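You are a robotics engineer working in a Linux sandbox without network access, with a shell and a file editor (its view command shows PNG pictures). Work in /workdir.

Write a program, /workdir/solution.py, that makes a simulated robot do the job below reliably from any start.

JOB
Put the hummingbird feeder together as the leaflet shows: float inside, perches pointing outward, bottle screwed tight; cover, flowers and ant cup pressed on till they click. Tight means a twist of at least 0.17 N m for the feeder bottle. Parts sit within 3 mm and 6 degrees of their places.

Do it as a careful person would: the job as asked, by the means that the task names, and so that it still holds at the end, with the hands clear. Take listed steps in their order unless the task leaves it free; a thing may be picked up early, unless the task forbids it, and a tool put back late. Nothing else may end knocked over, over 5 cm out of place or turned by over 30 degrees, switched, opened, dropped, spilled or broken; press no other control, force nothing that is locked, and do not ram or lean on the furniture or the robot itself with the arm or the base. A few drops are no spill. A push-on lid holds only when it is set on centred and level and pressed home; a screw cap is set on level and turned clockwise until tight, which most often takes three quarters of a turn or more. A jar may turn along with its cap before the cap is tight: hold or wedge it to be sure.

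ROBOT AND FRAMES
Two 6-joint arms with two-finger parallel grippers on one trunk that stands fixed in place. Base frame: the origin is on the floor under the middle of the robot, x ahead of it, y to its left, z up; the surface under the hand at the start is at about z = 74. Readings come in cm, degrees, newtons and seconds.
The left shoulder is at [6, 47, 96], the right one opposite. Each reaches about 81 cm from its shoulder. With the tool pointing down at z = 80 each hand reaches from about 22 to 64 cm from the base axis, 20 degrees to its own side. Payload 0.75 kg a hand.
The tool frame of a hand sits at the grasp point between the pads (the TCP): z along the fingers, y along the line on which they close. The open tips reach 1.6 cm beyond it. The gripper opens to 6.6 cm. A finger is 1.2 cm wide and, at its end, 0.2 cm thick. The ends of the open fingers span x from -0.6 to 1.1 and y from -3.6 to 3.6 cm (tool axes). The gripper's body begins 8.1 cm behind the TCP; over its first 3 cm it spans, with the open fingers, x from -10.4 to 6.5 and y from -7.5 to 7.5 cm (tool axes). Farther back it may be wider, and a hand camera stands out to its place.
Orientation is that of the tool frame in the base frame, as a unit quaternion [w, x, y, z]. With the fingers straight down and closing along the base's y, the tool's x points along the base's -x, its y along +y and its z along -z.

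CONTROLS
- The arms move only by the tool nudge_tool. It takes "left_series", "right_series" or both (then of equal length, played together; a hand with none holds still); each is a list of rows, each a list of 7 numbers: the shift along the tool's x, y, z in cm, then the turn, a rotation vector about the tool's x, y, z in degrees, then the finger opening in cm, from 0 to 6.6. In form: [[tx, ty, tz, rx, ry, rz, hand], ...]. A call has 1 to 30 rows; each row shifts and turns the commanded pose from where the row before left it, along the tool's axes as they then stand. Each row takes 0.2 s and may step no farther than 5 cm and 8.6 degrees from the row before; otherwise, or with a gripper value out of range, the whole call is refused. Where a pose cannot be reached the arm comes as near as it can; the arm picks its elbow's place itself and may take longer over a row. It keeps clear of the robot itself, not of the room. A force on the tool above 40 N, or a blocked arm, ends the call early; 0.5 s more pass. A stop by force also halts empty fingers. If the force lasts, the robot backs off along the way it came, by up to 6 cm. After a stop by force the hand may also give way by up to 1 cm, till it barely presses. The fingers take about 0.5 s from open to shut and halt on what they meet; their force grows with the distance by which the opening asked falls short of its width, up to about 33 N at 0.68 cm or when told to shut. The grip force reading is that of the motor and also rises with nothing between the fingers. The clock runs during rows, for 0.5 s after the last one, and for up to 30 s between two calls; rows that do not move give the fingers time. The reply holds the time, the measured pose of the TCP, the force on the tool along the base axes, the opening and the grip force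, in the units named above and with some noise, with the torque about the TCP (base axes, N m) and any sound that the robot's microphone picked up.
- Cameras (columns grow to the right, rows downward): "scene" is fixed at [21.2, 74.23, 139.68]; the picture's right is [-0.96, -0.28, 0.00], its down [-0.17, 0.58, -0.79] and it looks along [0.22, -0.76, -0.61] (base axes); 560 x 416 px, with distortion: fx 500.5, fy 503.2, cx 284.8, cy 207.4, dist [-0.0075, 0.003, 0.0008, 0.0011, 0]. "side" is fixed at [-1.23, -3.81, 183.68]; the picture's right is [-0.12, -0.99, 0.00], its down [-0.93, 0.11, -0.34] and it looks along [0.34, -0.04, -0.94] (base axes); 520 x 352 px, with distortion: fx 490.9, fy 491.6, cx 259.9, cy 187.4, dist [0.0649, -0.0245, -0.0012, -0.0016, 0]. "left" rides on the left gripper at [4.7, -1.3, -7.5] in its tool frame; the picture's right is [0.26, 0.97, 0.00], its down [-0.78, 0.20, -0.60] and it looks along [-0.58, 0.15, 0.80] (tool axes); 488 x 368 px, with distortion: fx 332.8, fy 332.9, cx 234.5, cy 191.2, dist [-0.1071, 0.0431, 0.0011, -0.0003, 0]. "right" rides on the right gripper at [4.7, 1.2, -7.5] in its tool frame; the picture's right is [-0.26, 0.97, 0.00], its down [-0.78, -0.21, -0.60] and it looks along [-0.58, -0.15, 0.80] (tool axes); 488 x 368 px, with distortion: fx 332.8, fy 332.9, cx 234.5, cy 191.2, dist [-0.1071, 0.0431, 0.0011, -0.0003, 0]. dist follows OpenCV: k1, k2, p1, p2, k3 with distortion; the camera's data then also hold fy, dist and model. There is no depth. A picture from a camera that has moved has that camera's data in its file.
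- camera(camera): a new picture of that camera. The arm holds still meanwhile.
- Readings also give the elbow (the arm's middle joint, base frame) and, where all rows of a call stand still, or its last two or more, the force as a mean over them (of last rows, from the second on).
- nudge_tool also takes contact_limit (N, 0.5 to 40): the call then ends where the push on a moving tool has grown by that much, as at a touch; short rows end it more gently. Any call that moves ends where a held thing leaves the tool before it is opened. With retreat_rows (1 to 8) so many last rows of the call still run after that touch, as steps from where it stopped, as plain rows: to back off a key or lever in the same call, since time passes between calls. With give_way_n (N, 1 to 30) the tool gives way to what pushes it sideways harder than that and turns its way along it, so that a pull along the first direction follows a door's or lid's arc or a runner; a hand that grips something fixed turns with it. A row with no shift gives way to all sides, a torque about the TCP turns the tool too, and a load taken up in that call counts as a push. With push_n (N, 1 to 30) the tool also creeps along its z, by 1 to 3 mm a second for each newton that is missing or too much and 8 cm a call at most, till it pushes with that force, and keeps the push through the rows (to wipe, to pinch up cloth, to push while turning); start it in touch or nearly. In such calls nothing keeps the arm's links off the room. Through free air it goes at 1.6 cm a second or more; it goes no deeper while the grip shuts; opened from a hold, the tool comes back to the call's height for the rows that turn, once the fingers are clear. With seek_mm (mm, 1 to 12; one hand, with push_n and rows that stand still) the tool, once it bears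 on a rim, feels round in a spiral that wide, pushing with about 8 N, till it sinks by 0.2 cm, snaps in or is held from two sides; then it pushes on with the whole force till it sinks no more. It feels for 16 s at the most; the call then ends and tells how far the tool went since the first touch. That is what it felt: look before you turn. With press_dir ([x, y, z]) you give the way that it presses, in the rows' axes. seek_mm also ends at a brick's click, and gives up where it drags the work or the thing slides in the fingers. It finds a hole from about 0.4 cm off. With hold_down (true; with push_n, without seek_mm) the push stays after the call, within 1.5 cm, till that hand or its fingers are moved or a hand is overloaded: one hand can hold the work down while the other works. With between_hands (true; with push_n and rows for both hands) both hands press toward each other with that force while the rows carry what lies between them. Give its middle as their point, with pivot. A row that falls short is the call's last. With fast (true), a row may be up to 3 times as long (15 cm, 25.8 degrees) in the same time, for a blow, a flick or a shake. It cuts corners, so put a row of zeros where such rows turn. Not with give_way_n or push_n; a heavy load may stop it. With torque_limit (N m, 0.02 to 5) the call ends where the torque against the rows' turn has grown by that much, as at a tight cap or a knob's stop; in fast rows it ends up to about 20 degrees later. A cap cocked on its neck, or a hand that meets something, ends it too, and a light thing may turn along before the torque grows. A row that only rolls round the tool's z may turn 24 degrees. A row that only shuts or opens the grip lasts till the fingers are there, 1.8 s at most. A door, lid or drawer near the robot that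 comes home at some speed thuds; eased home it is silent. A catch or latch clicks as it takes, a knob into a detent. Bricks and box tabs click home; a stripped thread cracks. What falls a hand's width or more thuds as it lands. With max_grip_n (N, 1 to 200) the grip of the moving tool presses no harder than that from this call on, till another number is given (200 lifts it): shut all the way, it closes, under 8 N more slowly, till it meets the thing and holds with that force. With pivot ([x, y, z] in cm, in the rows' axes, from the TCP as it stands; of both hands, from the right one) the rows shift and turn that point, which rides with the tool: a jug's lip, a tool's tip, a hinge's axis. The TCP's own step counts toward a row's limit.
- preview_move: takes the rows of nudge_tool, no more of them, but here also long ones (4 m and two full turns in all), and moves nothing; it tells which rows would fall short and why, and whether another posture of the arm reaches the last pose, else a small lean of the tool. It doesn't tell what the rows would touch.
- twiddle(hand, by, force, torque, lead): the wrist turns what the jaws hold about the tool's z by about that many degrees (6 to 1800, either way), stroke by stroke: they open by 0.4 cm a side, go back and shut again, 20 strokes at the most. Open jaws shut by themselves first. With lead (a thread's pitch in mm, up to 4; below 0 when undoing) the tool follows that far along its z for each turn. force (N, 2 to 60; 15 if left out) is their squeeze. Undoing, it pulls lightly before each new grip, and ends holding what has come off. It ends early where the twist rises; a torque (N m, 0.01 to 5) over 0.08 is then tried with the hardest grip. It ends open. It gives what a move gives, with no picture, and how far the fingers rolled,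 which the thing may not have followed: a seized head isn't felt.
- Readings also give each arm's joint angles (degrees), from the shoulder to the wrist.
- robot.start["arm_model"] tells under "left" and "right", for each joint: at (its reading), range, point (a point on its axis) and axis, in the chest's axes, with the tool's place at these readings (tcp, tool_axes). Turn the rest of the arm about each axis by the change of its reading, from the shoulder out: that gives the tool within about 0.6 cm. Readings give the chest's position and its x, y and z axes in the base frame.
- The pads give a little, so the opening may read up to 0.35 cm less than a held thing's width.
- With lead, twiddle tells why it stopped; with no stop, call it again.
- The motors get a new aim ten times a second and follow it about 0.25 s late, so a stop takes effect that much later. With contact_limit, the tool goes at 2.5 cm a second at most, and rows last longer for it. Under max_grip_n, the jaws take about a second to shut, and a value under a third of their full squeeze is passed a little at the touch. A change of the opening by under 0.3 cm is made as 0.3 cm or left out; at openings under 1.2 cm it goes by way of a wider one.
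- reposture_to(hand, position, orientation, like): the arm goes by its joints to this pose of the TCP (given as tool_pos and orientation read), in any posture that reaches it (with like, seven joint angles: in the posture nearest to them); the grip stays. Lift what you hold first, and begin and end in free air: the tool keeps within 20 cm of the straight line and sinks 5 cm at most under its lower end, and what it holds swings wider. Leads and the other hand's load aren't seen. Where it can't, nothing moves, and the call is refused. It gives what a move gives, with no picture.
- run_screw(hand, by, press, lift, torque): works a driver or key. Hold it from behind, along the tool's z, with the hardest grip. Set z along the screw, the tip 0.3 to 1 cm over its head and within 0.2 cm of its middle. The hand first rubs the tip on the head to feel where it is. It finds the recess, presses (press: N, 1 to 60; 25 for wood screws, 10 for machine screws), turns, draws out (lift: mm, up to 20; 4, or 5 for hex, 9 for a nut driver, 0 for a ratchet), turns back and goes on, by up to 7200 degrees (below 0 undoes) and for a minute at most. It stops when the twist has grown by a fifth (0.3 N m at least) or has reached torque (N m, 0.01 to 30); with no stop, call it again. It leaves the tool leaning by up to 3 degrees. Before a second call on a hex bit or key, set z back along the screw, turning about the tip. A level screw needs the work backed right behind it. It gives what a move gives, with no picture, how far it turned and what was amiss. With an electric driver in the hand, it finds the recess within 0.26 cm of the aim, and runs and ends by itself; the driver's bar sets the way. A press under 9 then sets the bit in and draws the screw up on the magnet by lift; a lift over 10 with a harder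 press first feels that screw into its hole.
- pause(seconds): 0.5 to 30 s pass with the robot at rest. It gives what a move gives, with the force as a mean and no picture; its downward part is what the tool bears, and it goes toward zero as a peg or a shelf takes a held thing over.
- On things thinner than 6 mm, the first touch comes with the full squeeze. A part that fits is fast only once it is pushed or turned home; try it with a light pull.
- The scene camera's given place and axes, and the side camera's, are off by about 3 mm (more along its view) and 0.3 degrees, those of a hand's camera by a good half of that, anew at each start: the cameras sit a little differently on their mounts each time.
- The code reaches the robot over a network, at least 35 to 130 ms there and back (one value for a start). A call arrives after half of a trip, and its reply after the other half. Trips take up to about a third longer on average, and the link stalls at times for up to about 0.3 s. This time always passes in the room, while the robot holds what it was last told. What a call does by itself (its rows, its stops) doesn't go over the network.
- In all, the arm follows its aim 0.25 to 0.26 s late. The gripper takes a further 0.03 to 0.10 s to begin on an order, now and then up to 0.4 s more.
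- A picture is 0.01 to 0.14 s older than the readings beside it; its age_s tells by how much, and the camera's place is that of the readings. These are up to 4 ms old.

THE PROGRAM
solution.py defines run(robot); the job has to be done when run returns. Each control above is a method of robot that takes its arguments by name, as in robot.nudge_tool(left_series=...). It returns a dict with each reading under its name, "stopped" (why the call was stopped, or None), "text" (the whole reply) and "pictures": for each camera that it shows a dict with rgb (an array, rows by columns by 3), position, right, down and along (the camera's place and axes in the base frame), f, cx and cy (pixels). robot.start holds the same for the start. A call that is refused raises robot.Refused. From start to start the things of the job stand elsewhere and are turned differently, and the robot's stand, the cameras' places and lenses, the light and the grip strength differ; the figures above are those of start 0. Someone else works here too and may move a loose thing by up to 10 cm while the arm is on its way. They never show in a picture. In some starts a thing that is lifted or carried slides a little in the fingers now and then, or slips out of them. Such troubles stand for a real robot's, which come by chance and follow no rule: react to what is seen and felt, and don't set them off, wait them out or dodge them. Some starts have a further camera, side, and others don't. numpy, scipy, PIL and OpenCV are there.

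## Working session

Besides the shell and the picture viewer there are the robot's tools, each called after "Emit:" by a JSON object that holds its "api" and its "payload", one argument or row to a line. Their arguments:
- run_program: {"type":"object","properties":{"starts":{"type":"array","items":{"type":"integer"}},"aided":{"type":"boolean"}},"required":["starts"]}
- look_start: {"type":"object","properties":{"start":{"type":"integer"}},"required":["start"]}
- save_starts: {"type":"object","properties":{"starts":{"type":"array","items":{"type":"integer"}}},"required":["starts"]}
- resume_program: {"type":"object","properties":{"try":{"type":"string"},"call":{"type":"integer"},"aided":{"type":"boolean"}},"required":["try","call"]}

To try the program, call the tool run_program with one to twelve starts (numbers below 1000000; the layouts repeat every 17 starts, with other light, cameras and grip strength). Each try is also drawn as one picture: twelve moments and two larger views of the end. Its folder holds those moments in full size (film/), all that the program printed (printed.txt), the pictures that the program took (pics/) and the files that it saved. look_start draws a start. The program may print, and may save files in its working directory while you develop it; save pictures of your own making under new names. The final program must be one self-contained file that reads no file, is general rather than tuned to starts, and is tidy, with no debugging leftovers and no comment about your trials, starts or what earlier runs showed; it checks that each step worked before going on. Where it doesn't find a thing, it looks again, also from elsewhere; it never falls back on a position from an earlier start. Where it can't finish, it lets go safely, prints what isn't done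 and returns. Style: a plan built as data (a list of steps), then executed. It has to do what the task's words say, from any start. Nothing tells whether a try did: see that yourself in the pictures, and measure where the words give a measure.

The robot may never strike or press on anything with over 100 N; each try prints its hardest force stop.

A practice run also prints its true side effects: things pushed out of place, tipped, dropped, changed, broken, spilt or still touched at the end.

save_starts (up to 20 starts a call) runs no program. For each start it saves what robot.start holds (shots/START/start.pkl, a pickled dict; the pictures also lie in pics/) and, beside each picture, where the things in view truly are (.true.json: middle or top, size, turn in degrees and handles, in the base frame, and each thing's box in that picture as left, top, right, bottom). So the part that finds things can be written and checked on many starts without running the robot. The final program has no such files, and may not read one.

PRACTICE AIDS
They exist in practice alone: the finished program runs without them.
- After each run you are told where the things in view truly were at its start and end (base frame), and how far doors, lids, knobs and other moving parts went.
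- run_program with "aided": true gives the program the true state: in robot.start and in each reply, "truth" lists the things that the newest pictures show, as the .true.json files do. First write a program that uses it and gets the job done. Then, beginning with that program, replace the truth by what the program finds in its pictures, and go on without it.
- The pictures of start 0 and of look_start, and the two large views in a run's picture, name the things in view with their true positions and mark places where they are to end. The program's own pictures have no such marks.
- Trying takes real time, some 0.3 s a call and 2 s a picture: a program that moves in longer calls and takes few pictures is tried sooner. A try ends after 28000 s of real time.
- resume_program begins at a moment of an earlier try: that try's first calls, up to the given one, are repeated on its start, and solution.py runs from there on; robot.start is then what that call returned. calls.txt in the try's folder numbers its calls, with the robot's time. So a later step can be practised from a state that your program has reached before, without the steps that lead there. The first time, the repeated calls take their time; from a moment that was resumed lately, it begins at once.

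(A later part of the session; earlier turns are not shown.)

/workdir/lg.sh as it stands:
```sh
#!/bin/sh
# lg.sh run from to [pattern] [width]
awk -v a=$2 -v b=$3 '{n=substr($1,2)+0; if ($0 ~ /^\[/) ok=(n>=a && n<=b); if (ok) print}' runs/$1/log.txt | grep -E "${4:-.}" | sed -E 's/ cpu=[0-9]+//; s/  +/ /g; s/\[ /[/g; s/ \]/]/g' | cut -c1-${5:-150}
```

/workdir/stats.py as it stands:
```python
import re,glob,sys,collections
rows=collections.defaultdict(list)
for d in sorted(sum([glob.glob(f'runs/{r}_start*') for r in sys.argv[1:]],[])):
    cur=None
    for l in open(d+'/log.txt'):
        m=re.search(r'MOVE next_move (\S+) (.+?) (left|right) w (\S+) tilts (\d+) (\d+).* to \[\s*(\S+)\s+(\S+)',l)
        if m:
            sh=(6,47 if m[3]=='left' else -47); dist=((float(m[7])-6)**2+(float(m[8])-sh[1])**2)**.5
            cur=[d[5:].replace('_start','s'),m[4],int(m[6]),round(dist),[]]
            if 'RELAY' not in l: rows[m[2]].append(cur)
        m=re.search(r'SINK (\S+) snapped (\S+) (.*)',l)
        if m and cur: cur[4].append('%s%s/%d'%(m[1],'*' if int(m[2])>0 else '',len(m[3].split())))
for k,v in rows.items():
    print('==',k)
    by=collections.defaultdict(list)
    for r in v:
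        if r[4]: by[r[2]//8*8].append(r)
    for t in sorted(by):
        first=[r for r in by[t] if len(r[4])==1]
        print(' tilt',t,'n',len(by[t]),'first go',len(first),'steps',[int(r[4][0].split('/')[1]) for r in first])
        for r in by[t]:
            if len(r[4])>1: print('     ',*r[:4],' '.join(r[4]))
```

Emit:
{"api": "run_program", "payload": {
  "starts": [34,35,37,39,41,46,31,42,36],
  "aided": true
}}

```text
start 34: the program ran to its end; ended at 995 s after 700 calls; force stops 0; side effects: none; picture: runs/030_start34/film.png
truly, at the start (base frame, cm): feeder base middle [45.8, -6.9, 75.3], turned -83.0 degrees; feeder float middle [41.9, 9.2, 74.9], turned 128.0 degrees; feeder perch middle [31.2, -39.0, 74.5], turned -101.0 degrees; feeder perch middle [37.9, -20.2, 74.5], turned 6.0 degrees; feeder perch middle [50.9, -55.8, 74.5], turned -142.0 degrees; feeder perch middle [32.6, -3.4, 74.5], turned 55.0 degrees; feeder cover middle [41.9, 23.2, 75.5], turned 104.0 degrees; feeder flower middle [48.9, 35.3, 75.2], turned 138.0 degrees; feeder flower middle [59.0, 25.7, 75.2], turned 126.0 degrees; feeder flower middle [30.3, 4.8, 75.2], turned 102.0 degrees; feeder flower middle [33.2, 12.2, 75.2], turned -74.0 degrees; feeder bottle middle [54.4, -22.3, 80.3], turned -103.0 degrees; ant cup middle [56.1, -32.6, 75.9], turned 24.0 degrees; flower block middle [53.5, 19.0, 74.8], turned -90.0 degrees; perch block middle [38.5, -33.0, 74.9], turned -90.0 degrees; bottle block middle [54.4, -22.3, 74.9], turned -103.0 degrees
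truly, at the end (base frame, cm): feeder base middle [36.2, 10.0, 75.3], turned -32.0 degrees; feeder float middle [36.2, 10.0, 75.3], turned -114.0 degrees; feeder perch middle [43.8, 5.2, 75.8], turned -32.0 degrees; feeder perch middle [28.7, 14.8, 75.8], turned 148.0 degrees; feeder perch middle [31.4, 2.5, 75.8], turned -122.0 degrees; feeder perch middle [41.0, 17.6, 75.8], turned 58.0 degrees; feeder cover middle [36.2, 10.0, 77.5], turned -124.0 degrees; feeder flower middle [38.7, 13.6, 77.5], turned 3.0 degrees; feeder flower middle [32.7, 12.4, 77.5], turned 2.0 degrees; feeder flower middle [33.8, 6.5, 77.5], turned 109.0 degrees; feeder flower middle [39.8, 7.7, 77.5], turned 94.0 degrees; feeder bottle middle [36.2, 10.0, 83.5], turned -131.0 degrees; ant cup middle [36.2, 10.0, 90.8], turned 114.0 degrees; perch block middle [38.5, -33.0, 74.9], turned -90.0 degrees
done

start 35: the program ran to its end; ended at 740 s after 551 calls; force stops 0; side effects: none; picture: runs/030_start35/film.png
truly, at the start (base frame, cm): feeder base middle [44.1, 11.1, 75.3], turned -143.0 degrees; feeder float middle [28.2, 27.6, 74.9], turned 3.0 degrees; feeder perch middle [39.3, -3.4, 74.5], turned 109.0 degrees; feeder perch middle [31.0, -28.9, 74.5], turned -120.0 degrees; feeder perch middle [37.9, -27.2, 74.5], turned 90.0 degrees; feeder perch middle [26.7, -7.1, 74.5], turned 126.0 degrees; feeder cover middle [35.6, 40.7, 75.5], turned 52.0 degrees; feeder flower middle [49.1, 27.0, 75.2], turned 31.0 degrees; feeder flower middle [59.2, 45.8, 75.2], turned -112.0 degrees; feeder flower middle [38.0, 27.4, 75.2], turned 26.0 degrees; feeder flower middle [41.2, 53.0, 75.2], turned -92.0 degrees; feeder bottle middle [54.2, -16.3, 76.6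], turned 53.0 degrees; ant cup middle [41.9, -13.6, 75.9], turned -2.0 degrees; perch block middle [33.5, -13.0, 74.9], turned -90.0 degrees; flower block middle [48.5, 39.0, 74.8], turned -90.0 degrees; bottle block middle [47.5, -6.0, 74.9], turned -90.0 degrees
truly, at the end (base frame, cm): feeder base middle [47.2, -37.9, 75.3], turned 63.0 degrees; feeder float middle [47.2, -37.9, 75.3], turned 179.0 degrees; feeder perch middle [39.2, -33.8, 75.8], turned 153.0 degrees; feeder perch middle [43.2, -45.8, 75.8], turned -117.0 degrees; feeder perch middle [51.2, -29.9, 75.8], turned 63.0 degrees; feeder perch middle [55.1, -41.9, 75.8], turned -27.0 degrees; feeder cover middle [47.2, -37.9, 77.5], turned -116.0 degrees; feeder flower middle [45.2, -41.7, 77.5], turned -170.0 degrees; feeder flower middle [50.9, -39.8, 77.5], turned -152.0 degrees; feeder flower middle [49.0, -34.0, 77.5], turned 172.0 degrees; feeder flower middle [43.4, -36.0, 77.5], turned -26.0 degrees; feeder bottle middle [47.2, -37.9, 83.5], turned -20.0 degrees; ant cup middle [47.2, -37.9, 90.8], turned 124.0 degrees; bottle block middle [47.5, -6.0, 74.9], turned -90.0 degrees; perch block middle [33.5, -13.0, 74.9], turned -90.0 degrees; flower block middle [48.5, 39.0, 74.8], turned -90.0 degrees
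CRASH check that the catches have held           ^^^^^^^^^^^^^^^^^^^^^^^^^^^^
RuntimeError: enough

start 37: the program ran to its end; ended at 1388 s after 1058 calls; force stops 0; side effects: hum perch is still touched; picture: runs/030_start37/film.png
truly, at the start (base frame, cm): feeder base middle [27.8, 12.6, 75.3], turned 1.0 degrees; feeder float middle [29.3, 37.2, 74.9], turned 129.0 degrees; feeder perch middle [21.7, -19.2, 74.5], turned -53.0 degrees; feeder perch middle [55.5, -17.0, 74.5], turned -7.0 degrees; feeder perch middle [46.9, -27.9, 74.5], turned -38.0 degrees; feeder perch middle [39.5, -28.6, 74.5], turned -76.0 degrees; feeder cover middle [28.5, 48.8, 75.5], turned 169.0 degrees; feeder flower middle [45.6, 24.6, 75.2], turned -152.0 degrees; feeder flower middle [37.1, 34.9, 75.2], turned -82.0 degrees; feeder flower middle [22.1, 24.1, 75.2], turned 88.0 degrees; feeder flower middle [36.0, 24.7, 75.2], turned 11.0 degrees; feeder bottle middle [42.1, -7.7, 80.3], turned -118.0 degrees; ant cup middle [44.5, -17.7, 75.9], turned 115.0 degrees; perch block middle [28.5, -13.0, 74.9], turned -90.0 degrees; bottle block middle [42.1, -7.7, 74.9], turned -118.0 degrees; flower block middle [43.5, 39.0, 74.8], turned -90.0 degrees
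truly, at the end (base frame, cm): feeder base middle [29.0, 13.9, 75.3], turned -7.0 degrees; feeder float middle [29.0, 13.9, 75.3], turned 15.0 degrees; feeder perch middle [37.8, 12.8, 75.8], turned -7.0 degrees; feeder perch middle [30.1, 22.8, 75.8], turned 83.0 degrees; feeder perch middle [19.0, 15.3, 76.6], turned 180.0 degrees; feeder perch middle [27.8, 5.1, 75.8], turned -97.0 degrees; feeder cover middle [29.0, 13.9, 77.5], turned 173.0 degrees; feeder flower middle [24.8, 14.5, 77.5], turned -8.0 degrees; feeder flower middle [28.5, 9.7, 77.5], turned 12.0 degrees; feeder flower middle [33.3, 13.3, 77.5], turned -79.0 degrees; feeder flower middle [29.6, 18.2, 77.5], turned -43.0 degrees; feeder bottle middle [29.0, 13.9, 83.5], turned 110.0 degrees; ant cup middle [29.0, 13.9, 90.8], turned 111.0 degrees; flower block middle [43.5, 39.0, 74.8], turned -90.0 degrees; perch block middle [28.5, -13.0, 74.9], turned -90.0 degrees; bottle block middle [42.1, -7.6, 74.9], turned -118.0 degrees
CRASH check the perches           ^^^^^^^^^^^^^^^^^^^^^^^^^^^^
RuntimeError: enough

start 39: the program ran to its end; ended at 936 s after 673 calls; force stops 0; side effects: none; picture: runs/030_start39/film.png
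truly, at the start (base frame, cm): feeder base middle [52.9, 8.3, 75.3], turned -172.0 degrees; feeder float middle [41.6, 22.5, 74.9], turned -140.0 degrees; feeder perch middle [64.0, -17.1, 74.5], turned 114.0 degrees; feeder perch middle [57.1, -21.2, 74.5], turned 124.0 degrees; feeder perch middle [38.3, 0.5, 74.5], turned 70.0 degrees; feeder perch middle [47.6, -35.5, 74.5], turned -55.0 degrees; feeder cover middle [44.6, 41.2, 75.5], turned 76.0 degrees; feeder flower middle [35.1, 12.9, 75.2], turned 157.0 degrees; feeder flower middle [59.1, 22.1, 75.2], turned -22.0 degrees; feeder flower middle [63.9, 41.1, 75.2], turned 82.0 degrees; feeder flower middle [49.4, 25.3, 75.2], turned 13.0 degrees; feeder bottle middle [58.4, -9.1, 80.3], turned -84.0 degrees; ant cup middle [57.8, -34.9, 75.9], turned -175.0 degrees; perch block middle [43.5, -18.0, 74.9], turned -90.0 degrees; flower block middle [58.5, 34.0, 74.8], turned -90.0 degrees; bottle block middle [58.4, -9.1, 74.9], turned -84.0 degrees
truly, at the end (base frame, cm): feeder base middle [55.6, 55.4, 75.3], turned -176.0 degrees; feeder perch middle [64.5, 56.0, 75.8], turned 4.0 degrees; feeder perch middle [46.7, 54.8, 75.8], turned -176.0 degrees; feeder perch middle [55.0, 64.4, 75.8], turned 94.0 degrees; feeder perch middle [56.2, 46.6, 75.8], turned -88.0 degrees; feeder cover middle [55.6, 55.4, 77.5], turned 5.0 degrees; feeder flower middle [55.9, 51.1, 77.5], turned -122.0 degrees; feeder flower middle [60.0, 55.8, 77.5], turned 40.0 degrees; feeder flower middle [55.3, 59.7, 77.5], turned -31.0 degrees; feeder flower middle [51.4, 55.1, 77.5], turned -13.0 degrees; feeder bottle middle [55.6, 55.4, 83.5], turned -137.0 degrees; ant cup middle [55.6, 55.4, 90.8], turned -54.0 degrees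; flower block middle [58.5, 34.0, 74.8], turned -90.0 degrees
done

start 41: the program ran to its end; ended at 992 s after 720 calls; force stops 0; side effects: none; picture: runs/030_start41/film.png
truly, at the start (base frame, cm): feeder base middle [46.5, 9.0, 75.3], turned -90.0 degrees; feeder float middle [44.8, 22.1, 74.9], turned 121.0 degrees; feeder perch middle [58.8, 2.5, 74.5], turned 80.0 degrees; feeder perch middle [30.5, 7.1, 74.5], turned 154.0 degrees; feeder perch middle [40.9, -34.8, 74.5], turned 0.0 degrees; feeder perch middle [31.4, -10.5, 74.5], turned 81.0 degrees; feeder cover middle [38.6, 41.4, 75.5], turned -123.0 degrees; feeder flower middle [62.3, 41.3, 75.2], turned 26.0 degrees; feeder flower middle [31.6, 24.5, 75.2], turned -2.0 degrees; feeder flower middle [55.0, 22.3, 75.2], turned -41.0 degrees; feeder flower middle [58.8, 29.8, 75.2], turned -77.0 degrees; feeder bottle middle [70.4, -25.6, 76.6], turned -1.0 degrees; ant cup middle [50.5, -22.3, 75.9], turned 107.0 degrees; perch block middle [38.5, -18.0, 74.9], turned -90.0 degrees; flower block middle [53.5, 34.0, 74.8], turned -90.0 degrees; bottle block middle [52.5, -11.0, 74.9], turned -90.0 degrees
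truly, at the end (base frame, cm): feeder base middle [54.6, -43.5, 75.3], turned 147.0 degrees; feeder float middle [54.6, -43.5, 75.3], turned -13.0 degrees; feeder perch middle [49.8, -51.0, 75.8], turned -123.0 degrees; feeder perch middle [47.1, -38.7, 75.8], turned 147.0 degrees; feeder perch middle [59.4, -36.0, 75.8], turned 58.0 degrees; feeder perch middle [62.1, -48.4, 75.8], turned -36.0 degrees; feeder cover middle [54.6, -43.5, 77.5], turned 147.0 degrees; feeder flower middle [52.2, -47.1, 77.5], turned 166.0 degrees; feeder flower middle [58.2, -45.9, 77.5], turned -68.0 degrees; feeder flower middle [56.9, -40.0, 77.5], turned -69.0 degrees; feeder flower middle [51.0, -41.2, 77.5], turned 39.0 degrees; feeder bottle middle [54.6, -43.5, 83.5], turned -101.0 degrees; ant cup middle [54.6, -43.5, 90.8], turned -83.0 degrees; flower block middle [53.5, 34.0, 74.8], turned -90.0 degrees
done

start 46: the program ran to its end; ended at 932 s after 640 calls; force stops 0; side effects: none; picture: runs/030_start46/film.png
truly, at the start (base frame, cm): feeder base middle [50.4, 1.0, 75.3], turned 21.0 degrees; feeder float middle [37.9, 20.1, 74.9], turned -156.0 degrees; feeder perch middle [36.0, -3.9, 74.5], turned 97.0 degrees; feeder perch middle [75.8, -27.9, 74.5], turned -8.0 degrees; feeder perch middle [37.0, -40.4, 74.5], turned -144.0 degrees; feeder perch middle [37.2, -15.3, 74.5], turned 7.0 degrees; feeder cover middle [43.8, 41.5, 75.5], turned 44.0 degrees; feeder flower middle [51.4, 27.9, 75.2], turned 165.0 degrees; feeder flower middle [54.7, 16.9, 75.2], turned -77.0 degrees; feeder flower middle [60.5, 41.6, 75.2], turned 127.0 degrees; feeder flower middle [52.9, 21.6, 75.2], turned -24.0 degrees; feeder bottle middle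 [49.5, -42.4, 76.6], turned 159.0 degrees; ant cup middle [53.1, -29.4, 75.9], turned 95.0 degrees; flower block middle [58.5, 29.0, 74.8], turned -90.0 degrees; perch block middle [43.5, -23.0, 74.9], turned -90.0 degrees; bottle block middle [57.5, -16.0, 74.9], turned -90.0 degrees
truly, at the end (base frame, cm): feeder base middle [40.0, 8.0, 75.3], turned 62.0 degrees; feeder float middle [40.0, 8.0, 75.3], turned 136.0 degrees; feeder perch middle [35.8, 0.1, 75.8], turned -118.0 degrees; feeder perch middle [47.8, 3.8, 75.8], turned -28.0 degrees; feeder perch middle [32.1, 12.2, 75.8], turned 152.0 degrees; feeder perch middle [44.2, 15.9, 75.8], turned 61.0 degrees; feeder cover middle [40.0, 8.0, 77.5], turned 153.0 degrees; feeder flower middle [36.2, 9.9, 77.5], turned -8.0 degrees; feeder flower middle [41.9, 11.8, 77.5], turned -152.0 degrees; feeder flower middle [43.7, 6.1, 77.5], turned 154.0 degrees; feeder flower middle [38.0, 4.1, 77.5], turned -81.0 degrees; feeder bottle middle [40.0, 8.0, 83.5], turned 29.0 degrees; ant cup middle [40.0, 8.0, 90.8], turned 20.0 degrees; perch block middle [43.5, -23.0, 74.9], turned -90.0 degrees
done

start 31: the program ran to its end; ended at 823 s after 615 calls; force stops 0; side effects: none; picture: runs/030_start31/film.png
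truly, at the start (base frame, cm): feeder base middle [38.1, 4.7, 75.3], turned 4.0 degrees; feeder float middle [38.4, 20.0, 74.9], turned 52.0 degrees; feeder perch middle [51.8, -22.3, 74.5], turned 165.0 degrees; feeder perch middle [30.8, -38.3, 74.5], turned -131.0 degrees; feeder perch middle [51.0, -30.1, 74.5], turned -54.0 degrees; feeder perch middle [43.7, -23.4, 74.5], turned -105.0 degrees; feeder cover middle [29.1, 33.4, 75.5], turned 53.0 degrees; feeder flower middle [30.2, 46.7, 75.2], turned 158.0 degrees; feeder flower middle [24.1, 9.3, 75.2], turned 73.0 degrees; feeder flower middle [44.9, 19.3, 75.2], turned 53.0 degrees; feeder flower middle [55.8, 46.3, 75.2], turned 178.0 degrees; feeder bottle middle [41.1, -11.0, 80.3], turned -83.0 degrees; ant cup middle [36.5, -23.9, 75.9], turned -102.0 degrees; perch block middle [28.5, -18.0, 74.9], turned -90.0 degrees; bottle block middle [41.1, -11.0, 74.9], turned -83.0 degrees; flower block middle [43.5, 34.0, 74.8], turned -90.0 degrees
truly, at the end (base frame, cm): feeder base middle [33.1, 2.4, 75.3], turned 7.0 degrees; feeder float middle [33.1, 2.4, 75.3], turned 165.0 degrees; feeder perch middle [24.2, 1.3, 75.8], turned -174.0 degrees; feeder perch middle [32.0, 11.2, 75.8], turned 97.0 degrees; feeder perch middle [41.9, 3.4, 75.8], turned 7.0 degrees; feeder perch middle [34.1, -6.5, 75.8], turned -83.0 degrees; feeder cover middle [33.1, 2.4, 77.5], turned 97.0 degrees; feeder flower middle [37.4, 2.9, 77.5], turned 7.0 degrees; feeder flower middle [33.5, -2.0, 77.5], turned -120.0 degrees; feeder flower middle [28.8, 1.9, 77.5], turned 98.0 degrees; feeder flower middle [32.6, 6.6, 77.5], turned -65.0 degrees; feeder bottle middle [33.1, 2.4, 83.5], turned 129.0 degrees; ant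 cup middle [33.1, 2.4, 90.8], turned -96.0 degrees; flower block middle [43.5, 34.0, 74.8], turned -90.0 degrees
done

start 42: the program ran to its end; ended at 914 s after 649 calls; force stops 0; side effects: none; picture: runs/030_start42/film.png
truly, at the start (base frame, cm): feeder base middle [41.1, 2.2, 75.3], turned 107.0 degrees; feeder float middle [45.8, 16.4, 74.9], turned 2.0 degrees; feeder perch middle [56.7, 11.2, 74.5], turned 68.0 degrees; feeder perch middle [29.5, -17.9, 75.5], turned -52.0 degrees; feeder perch middle [40.1, -40.4, 74.5], turned 15.0 degrees; feeder perch middle [55.7, -24.3, 74.5], turned 150.0 degrees; feeder cover middle [34.9, 30.4, 75.5], turned -85.0 degrees; feeder flower middle [33.7, 18.0, 75.2], turned 107.0 degrees; feeder flower middle [35.7, 43.8, 75.2], turned -4.0 degrees; feeder flower middle [44.9, 35.3, 75.2], turned -63.0 degrees; feeder flower middle [63.8, 43.9, 75.2], turned -117.0 degrees; feeder bottle middle [57.5, -4.9, 76.6], turned 70.0 degrees; ant cup middle [59.2, -34.1, 75.9], turned 161.0 degrees; perch block middle [36.4, -22.7, 74.9], turned -89.0 degrees; bottle block middle [52.5, -16.0, 74.9], turned -90.0 degrees; flower block middle [53.5, 29.0, 74.8], turned -90.0 degrees
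truly, at the end (base frame, cm): feeder base middle [35.3, 1.5, 75.3], turned 90.0 degrees; feeder float middle [35.3, 1.4, 75.3], turned 92.0 degrees; feeder perch middle [35.3, 10.3, 75.8], turned 90.0 degrees; feeder perch middle [44.2, 1.5, 75.8], turned 0.0 degrees; feeder perch middle [26.4, 1.4, 75.8], turned -179.0 degrees; feeder perch middle [35.4, -7.5, 75.8], turned -89.0 degrees; feeder cover middle [35.3, 1.5, 77.5], turned 0.0 degrees; feeder flower middle [35.3, 5.8, 77.5], turned 146.0 degrees; feeder flower middle [35.3, -2.8, 77.5], turned 127.0 degrees; feeder flower middle [31.1, 1.4, 77.5], turned -55.0 degrees; feeder flower middle [39.7, 1.4, 77.5], turned -35.0 degrees; feeder bottle middle [35.3, 1.5, 83.5], turned -6.0 degrees; ant cup middle [35.3, 1.5, 90.8], turned -168.0 degrees; perch block middle [36.4, -22.7, 74.9], turned -89.0 degrees; flower block middle [53.5, 29.0, 74.8], turned -90.0 degrees
done

start 36: the program ran to its end; ended at 872 s after 652 calls; force stops 0; side effects: none; picture: runs/030_start36/film.png
truly, at the start (base frame, cm): feeder base middle [37.4, 5.3, 75.3], turned -41.0 degrees; feeder float middle [26.9, 22.0, 74.9], turned 103.0 degrees; feeder perch middle [40.2, -13.2, 74.5], turned 153.0 degrees; feeder perch middle [26.5, -42.9, 74.5], turned -131.0 degrees; feeder perch middle [25.3, -23.2, 74.5], turned -164.0 degrees; feeder perch middle [25.5, -16.7, 74.5], turned -143.0 degrees; feeder cover middle [35.4, 36.1, 75.5], turned 20.0 degrees; feeder flower middle [59.1, 37.5, 75.2], turned -178.0 degrees; feeder flower middle [57.1, 33.1, 75.2], turned 2.0 degrees; feeder flower middle [37.0, 49.0, 75.2], turned -70.0 degrees; feeder flower middle [37.4, 22.8, 75.2], turned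 157.0 degrees; feeder bottle middle [56.5, -25.8, 76.6], turned 93.0 degrees; ant cup middle [42.2, -25.0, 75.9], turned -108.0 degrees; perch block middle [33.5, -23.0, 74.9], turned -90.0 degrees; bottle block middle [47.5, -16.0, 74.9], turned -90.0 degrees; flower block middle [48.5, 29.0, 74.8], turned -90.0 degrees
truly, at the end (base frame, cm): feeder base middle [31.1, -0.1, 75.3], turned -97.0 degrees; feeder float middle [31.1, 0.0, 75.3], turned 20.0 degrees; feeder perch middle [30.0, -8.9, 75.8], turned -98.0 degrees; feeder perch middle [40.0, -1.1, 75.8], turned -7.0 degrees; feeder perch middle [32.2, 8.8, 75.8], turned 84.0 degrees; feeder perch middle [22.3, 1.0, 75.8], turned 173.0 degrees; feeder cover middle [31.1, -0.1, 77.5], turned -8.0 degrees; feeder flower middle [35.4, -0.7, 77.5], turned -115.0 degrees; feeder flower middle [30.6, -4.3, 77.5], turned 64.0 degrees; feeder flower middle [31.8, 4.2, 77.5], turned -7.0 degrees; feeder flower middle [26.9, 0.6, 77.5], turned 100.0 degrees; feeder bottle middle [31.1, -0.1, 83.5], turned 89.0 degrees; ant cup middle [31.1, -0.1, 90.8], turned -33.0 degrees; perch block middle [33.5, -23.0, 74.9], turned -90.0 degrees; flower block middle [48.5, 29.0, 74.8], turned -90.0 degrees
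done
```

```bash
cd /workdir; python stats.py 030; grep -n -E "pop|crack|thud" runs/030_start*/log.txt | cut -c1-220
```

```text
== float
 tilt 0 n 6 first go 6 steps [8, 16, 7, 8, 9, 10]
 tilt 8 n 1 first go 1 steps [11]
 tilt 16 n 1 first go 1 steps [8]
 tilt 24 n 1 first go 0 steps []
      030s34 1.45 30 67 1.76/7 1.81/6 0.19/8
== cover
 tilt 0 n 5 first go 5 steps [12, 15, 16, 14, 10]
 tilt 8 n 2 first go 2 steps [11, 13]
 tilt 16 n 1 first go 1 steps [13]
 tilt 24 n 1 first go 1 steps [15]
== flower
 tilt 0 n 31 first go 29 steps [11, 12, 10, 15, 12, 9, 14, 10, 7, 10, 9, 15, 10, 12, 13, 7, 12, 11, 11, 11, 8, 12, 13, 14, 10, 13, 11, 14, 10]
      030s31 2.48 7 54 0.73/5 -0.13*/10
      030s41 2.48 7 52 0.74/6 0.74/7 0.74/6 0.75/7 0.74/4 -0.18*/13
 tilt 8 n 4 first go 3 steps [14, 5, 7]
      030s41 2.48 8 59 0.74/4 0.74/5 -0.22*/13
 tilt 16 n 1 first go 1 steps [10]
== perch
 tilt 0 n 2 first go 2 steps [10, 6]
 tilt 8 n 29 first go 22 steps [6, 10, 7, 15, 11, 8, 8, 10, 9, 5, 11, 10, 9, 11, 8, 14, 11, 11, 8, 14, 12, 9]
      030s31 1.3 15 53 1.64/4 0.15/8
      030s37 1.3 15 38 2.14/5 2.15/3 1.39/5 1.40/8 1.43/8 1.39/5 1.41/5 1.39/7 1.36/5 0.27/10
      030s37 1.3 15 46 1.56/6 1.59/6 1.57/5 1.58/10 1.57/5 1.58/4 1.58/6 1.60/8 0.11/15
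      030s41 1.3 10 52 1.36/9 0.03/14
      030s42 1.3 15 50 1.38/8 1.46/4 -0.00/13
      030s42 1.3 10 53 1.36/6 1.40/5 -0.09/8
      030s46 1.3 15 59 1.40/5 0.10/12
 tilt 16 n 5 first go 3 steps [14, 11, 8]
      030s31 1.3 20 61 1.58/4 1.57/6 0.09/9
      030s35 1.3 20 48 1.57/5 0.15/12
 tilt 24 n 1 first go 1 steps [13]
== bottle
 tilt 16 n 3 first go 3 steps [8, 6, 11]
 tilt 40 n 2 first go 2 steps [12, 10]
 tilt 48 n 3 first go 3 steps [14, 6, 7]
 tilt 56 n 1 first go 1 steps [8]
== ant cup
 tilt 0 n 5 first go 5 steps [10, 12, 12, 11, 9]
 tilt 8 n 1 first go 1 steps [11]
 tilt 16 n 3 first go 3 steps [15, 12, 10]
runs/030_start35/log.txt:179:[541 t=732 cpu=75]   send right 2 {} gap 4.35 F [-7.0, 0.1, 21.1] T [0.04, -0.28, 0.0] {'heard': 'snap, pop'}
```

```bash
cd /workdir && ./lg.sh 030_start37 0 2000 "STEP|MOVE|PRINT" 170
```

```text
[0 t=0] STEP 0 find the parts
[72 t=113] STEP 1 set the float on its pin
[72 t=113] MOVE next_move 0.6 float left w 1.45 tilts 7 7 from [29.11 37.06 74.9] up [0. -0. 1.] to [27.7 12.48 74.42] 
[81 t=133] MOVE next_move 0.1 float left w 1.45 tilts 0 0 from [35.3 38.95 75.04] up [0. -0.01 1.] to [27.7 12.48 74.42] 
[109 t=165] STEP 2 press the cover on
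[109 t=165] MOVE next_move 0.5 cover left w 3.9 tilts 7 7 from [28.33 48.77 75.59] up [0. 0. 1.] to [27.69 12.54 76.03] 
[145 t=207] STEP 3 stand the feeder where the flowers reach it
[145 t=207] MOVE better_site inf
[145 t=207] STEP 4 press flower 1 on
[145 t=207] MOVE next_move 0.2 flower left w 2.48 tilts 0 0 from [21.98 24.01 75.23] up [0. 0. 1.] to [31.98 12.62 76.26] 
[177 t=252] STEP 5 press flower 2 on
[177 t=252] MOVE next_move 0.8 flower left w 2.48 tilts 7 7 from [35.97 24.68 75.23] up [0. 0. 1.] to [27.46 16.72 76.33] 
[213 t=292] STEP 6 press flower 3 on
[213 t=292] MOVE next_move 0.3 flower left w 2.48 tilts 7 7 from [45.52 24.72 75.23] up [-0. 0. 1.] to [23.56 12.36 76.24] 
[245 t=333] STEP 7 press flower 4 on
[245 t=333] MOVE next_move 0.2 flower left w 2.48 tilts 0 0 from [37.07 34.95 75.23] up [0. 0. 1.] to [27.97 8.15 76.24] 
[271 t=364] STEP 8 stand the feeder where the other parts reach it
[271 t=364] MOVE better_site inf
[271 t=364] STEP 9 set perch 1 in, pointing outward
[271 t=364] MOVE next_move 2.5 perch right w 1.3 tilts 38 0 from [39.37 -28.58 74.56] up [-0.61 -0. 0.79] to [28.09 4.88 76.56] 
[303 t=410] STEP 10 set perch 2 in, pointing outward
[303 t=410] MOVE next_move 8.1 perch right w 1.3 tilts 12 12 from [55.29 -16.96 74.56] up [-0.61 -0. 0.79] to [35.24 1.08 76.03] RELAY
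[325 t=442] MOVE next_move 2.6 perch left w 1.3 tilts 32 5 from [35.72 1.26 74.46] up [-0.61 0.01 0.79] to [20.54 12.47 76.64] 
[346 t=479] PRINT the left arm was stopped: out of reach
[360 t=498] MOVE next_move 5.8 perch left w 1.3 tilts 2 2 from [42.27 20.76 74.68] up [-0.61 0. 0.79] to [41.48 20.84 76.03] RELAY
[381 t=521] MOVE next_move 1.7 perch left w 1.3 tilts 22 15 from [41.88 21.46 74.62] up [-0.6 0. 0.8] to [20.54 12.41 76.61] 
[411 t=557] PRINT the left arm was stopped: out of reach
[415 t=564] PRINT the left arm cannot reach that far
[429 t=578] MOVE next_move 2.5 perch left w 1.3 tilts 17 20 from [41.56 21.94 74.53] up [-0.61 0. 0.79] to [27.89 20.01 76.57] 
[455 t=605] STEP 11 set perch 3 in, pointing outward
[455 t=605] MOVE next_move 7.8 perch right w 1.3 tilts 3 3 from [46.76 -27.91 74.56] up [-0.61 0. 0.79] to [35.48 0.84 76.03] RELAY
[478 t=641] MOVE next_move 2.3 perch left w 1.3 tilts 22 15 from [35.7 1.33 74.54] up [-0.61 -0.01 0.8] to [20.58 12.31 76.6] 
[499 t=672] PRINT the left arm was stopped: out of reach
[513 t=694] MOVE next_move 1.7 perch left w 1.3 tilts 22 15 from [41.81 20.94 74.68] up [-0.6 0. 0.8] to [20.47 12.42 76.57] 
[533 t=716] PRINT the left arm was stopped: out of reach
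[547 t=739] MOVE next_move 1.7 perch left w 1.3 tilts 22 15 from [42.37 21.37 74.71] up [-0.6 -0. 0.8] to [20.46 12.4 76.57] 
[682 t=869] STEP 12 set perch 4 in, pointing outward
[682 t=869] MOVE next_move 12.6 perch right w 0.4 tilts 15 15 from [21.56 -19.27 74.56] up [-0.61 0. 0.79] to [40.48 5.41 76.03] RELAY
[704 t=902] MOVE next_move 2.0 perch left w 1.3 tilts 22 15 from [39.7 5.09 74.53] up [-0.6 0.01 0.8] to [36.02 12.67 76.66] 
[836 t=1039] STEP 13 stand the feeder where the bottle can be screwed in
[836 t=1039] MOVE better_site -4.9 feeder right w 3.9 tilts 22 22 from [28.75 12.36 76.56] up [-0. -0. 1.] to [47. -33.4 74.] 
[836 t=1039] STEP 14 set the bottle into the neck
[836 t=1039] MOVE next_move 2.4 bottle right w 5.2 tilts 22 22 from [41.88 -7.8 80.89] up [-0. -0. 1.] to [28.75 12.36 78.] 
[874 t=1095] STEP 15 screw the bottle tight
[940 t=1204] STEP 16 press the ant cup on
[942 t=1205] MOVE next_move 4.1 ant cup right w 4.6 tilts 22 23 from [44.52 -17.68 74.93] up [-0. -0. 1.] to [28.6 13.17 88.94] 
[988 t=1270] STEP 17 check the perches
[1015 t=1323] PRINT no hand can bring the perch to its place
[1034 t=1354] PRINT no hand can bring the perch to its place
[1047 t=1372] PRINT no hand can bring the perch to its place
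[1058 t=1388] PRINT no hand can bring the perch to its place
```

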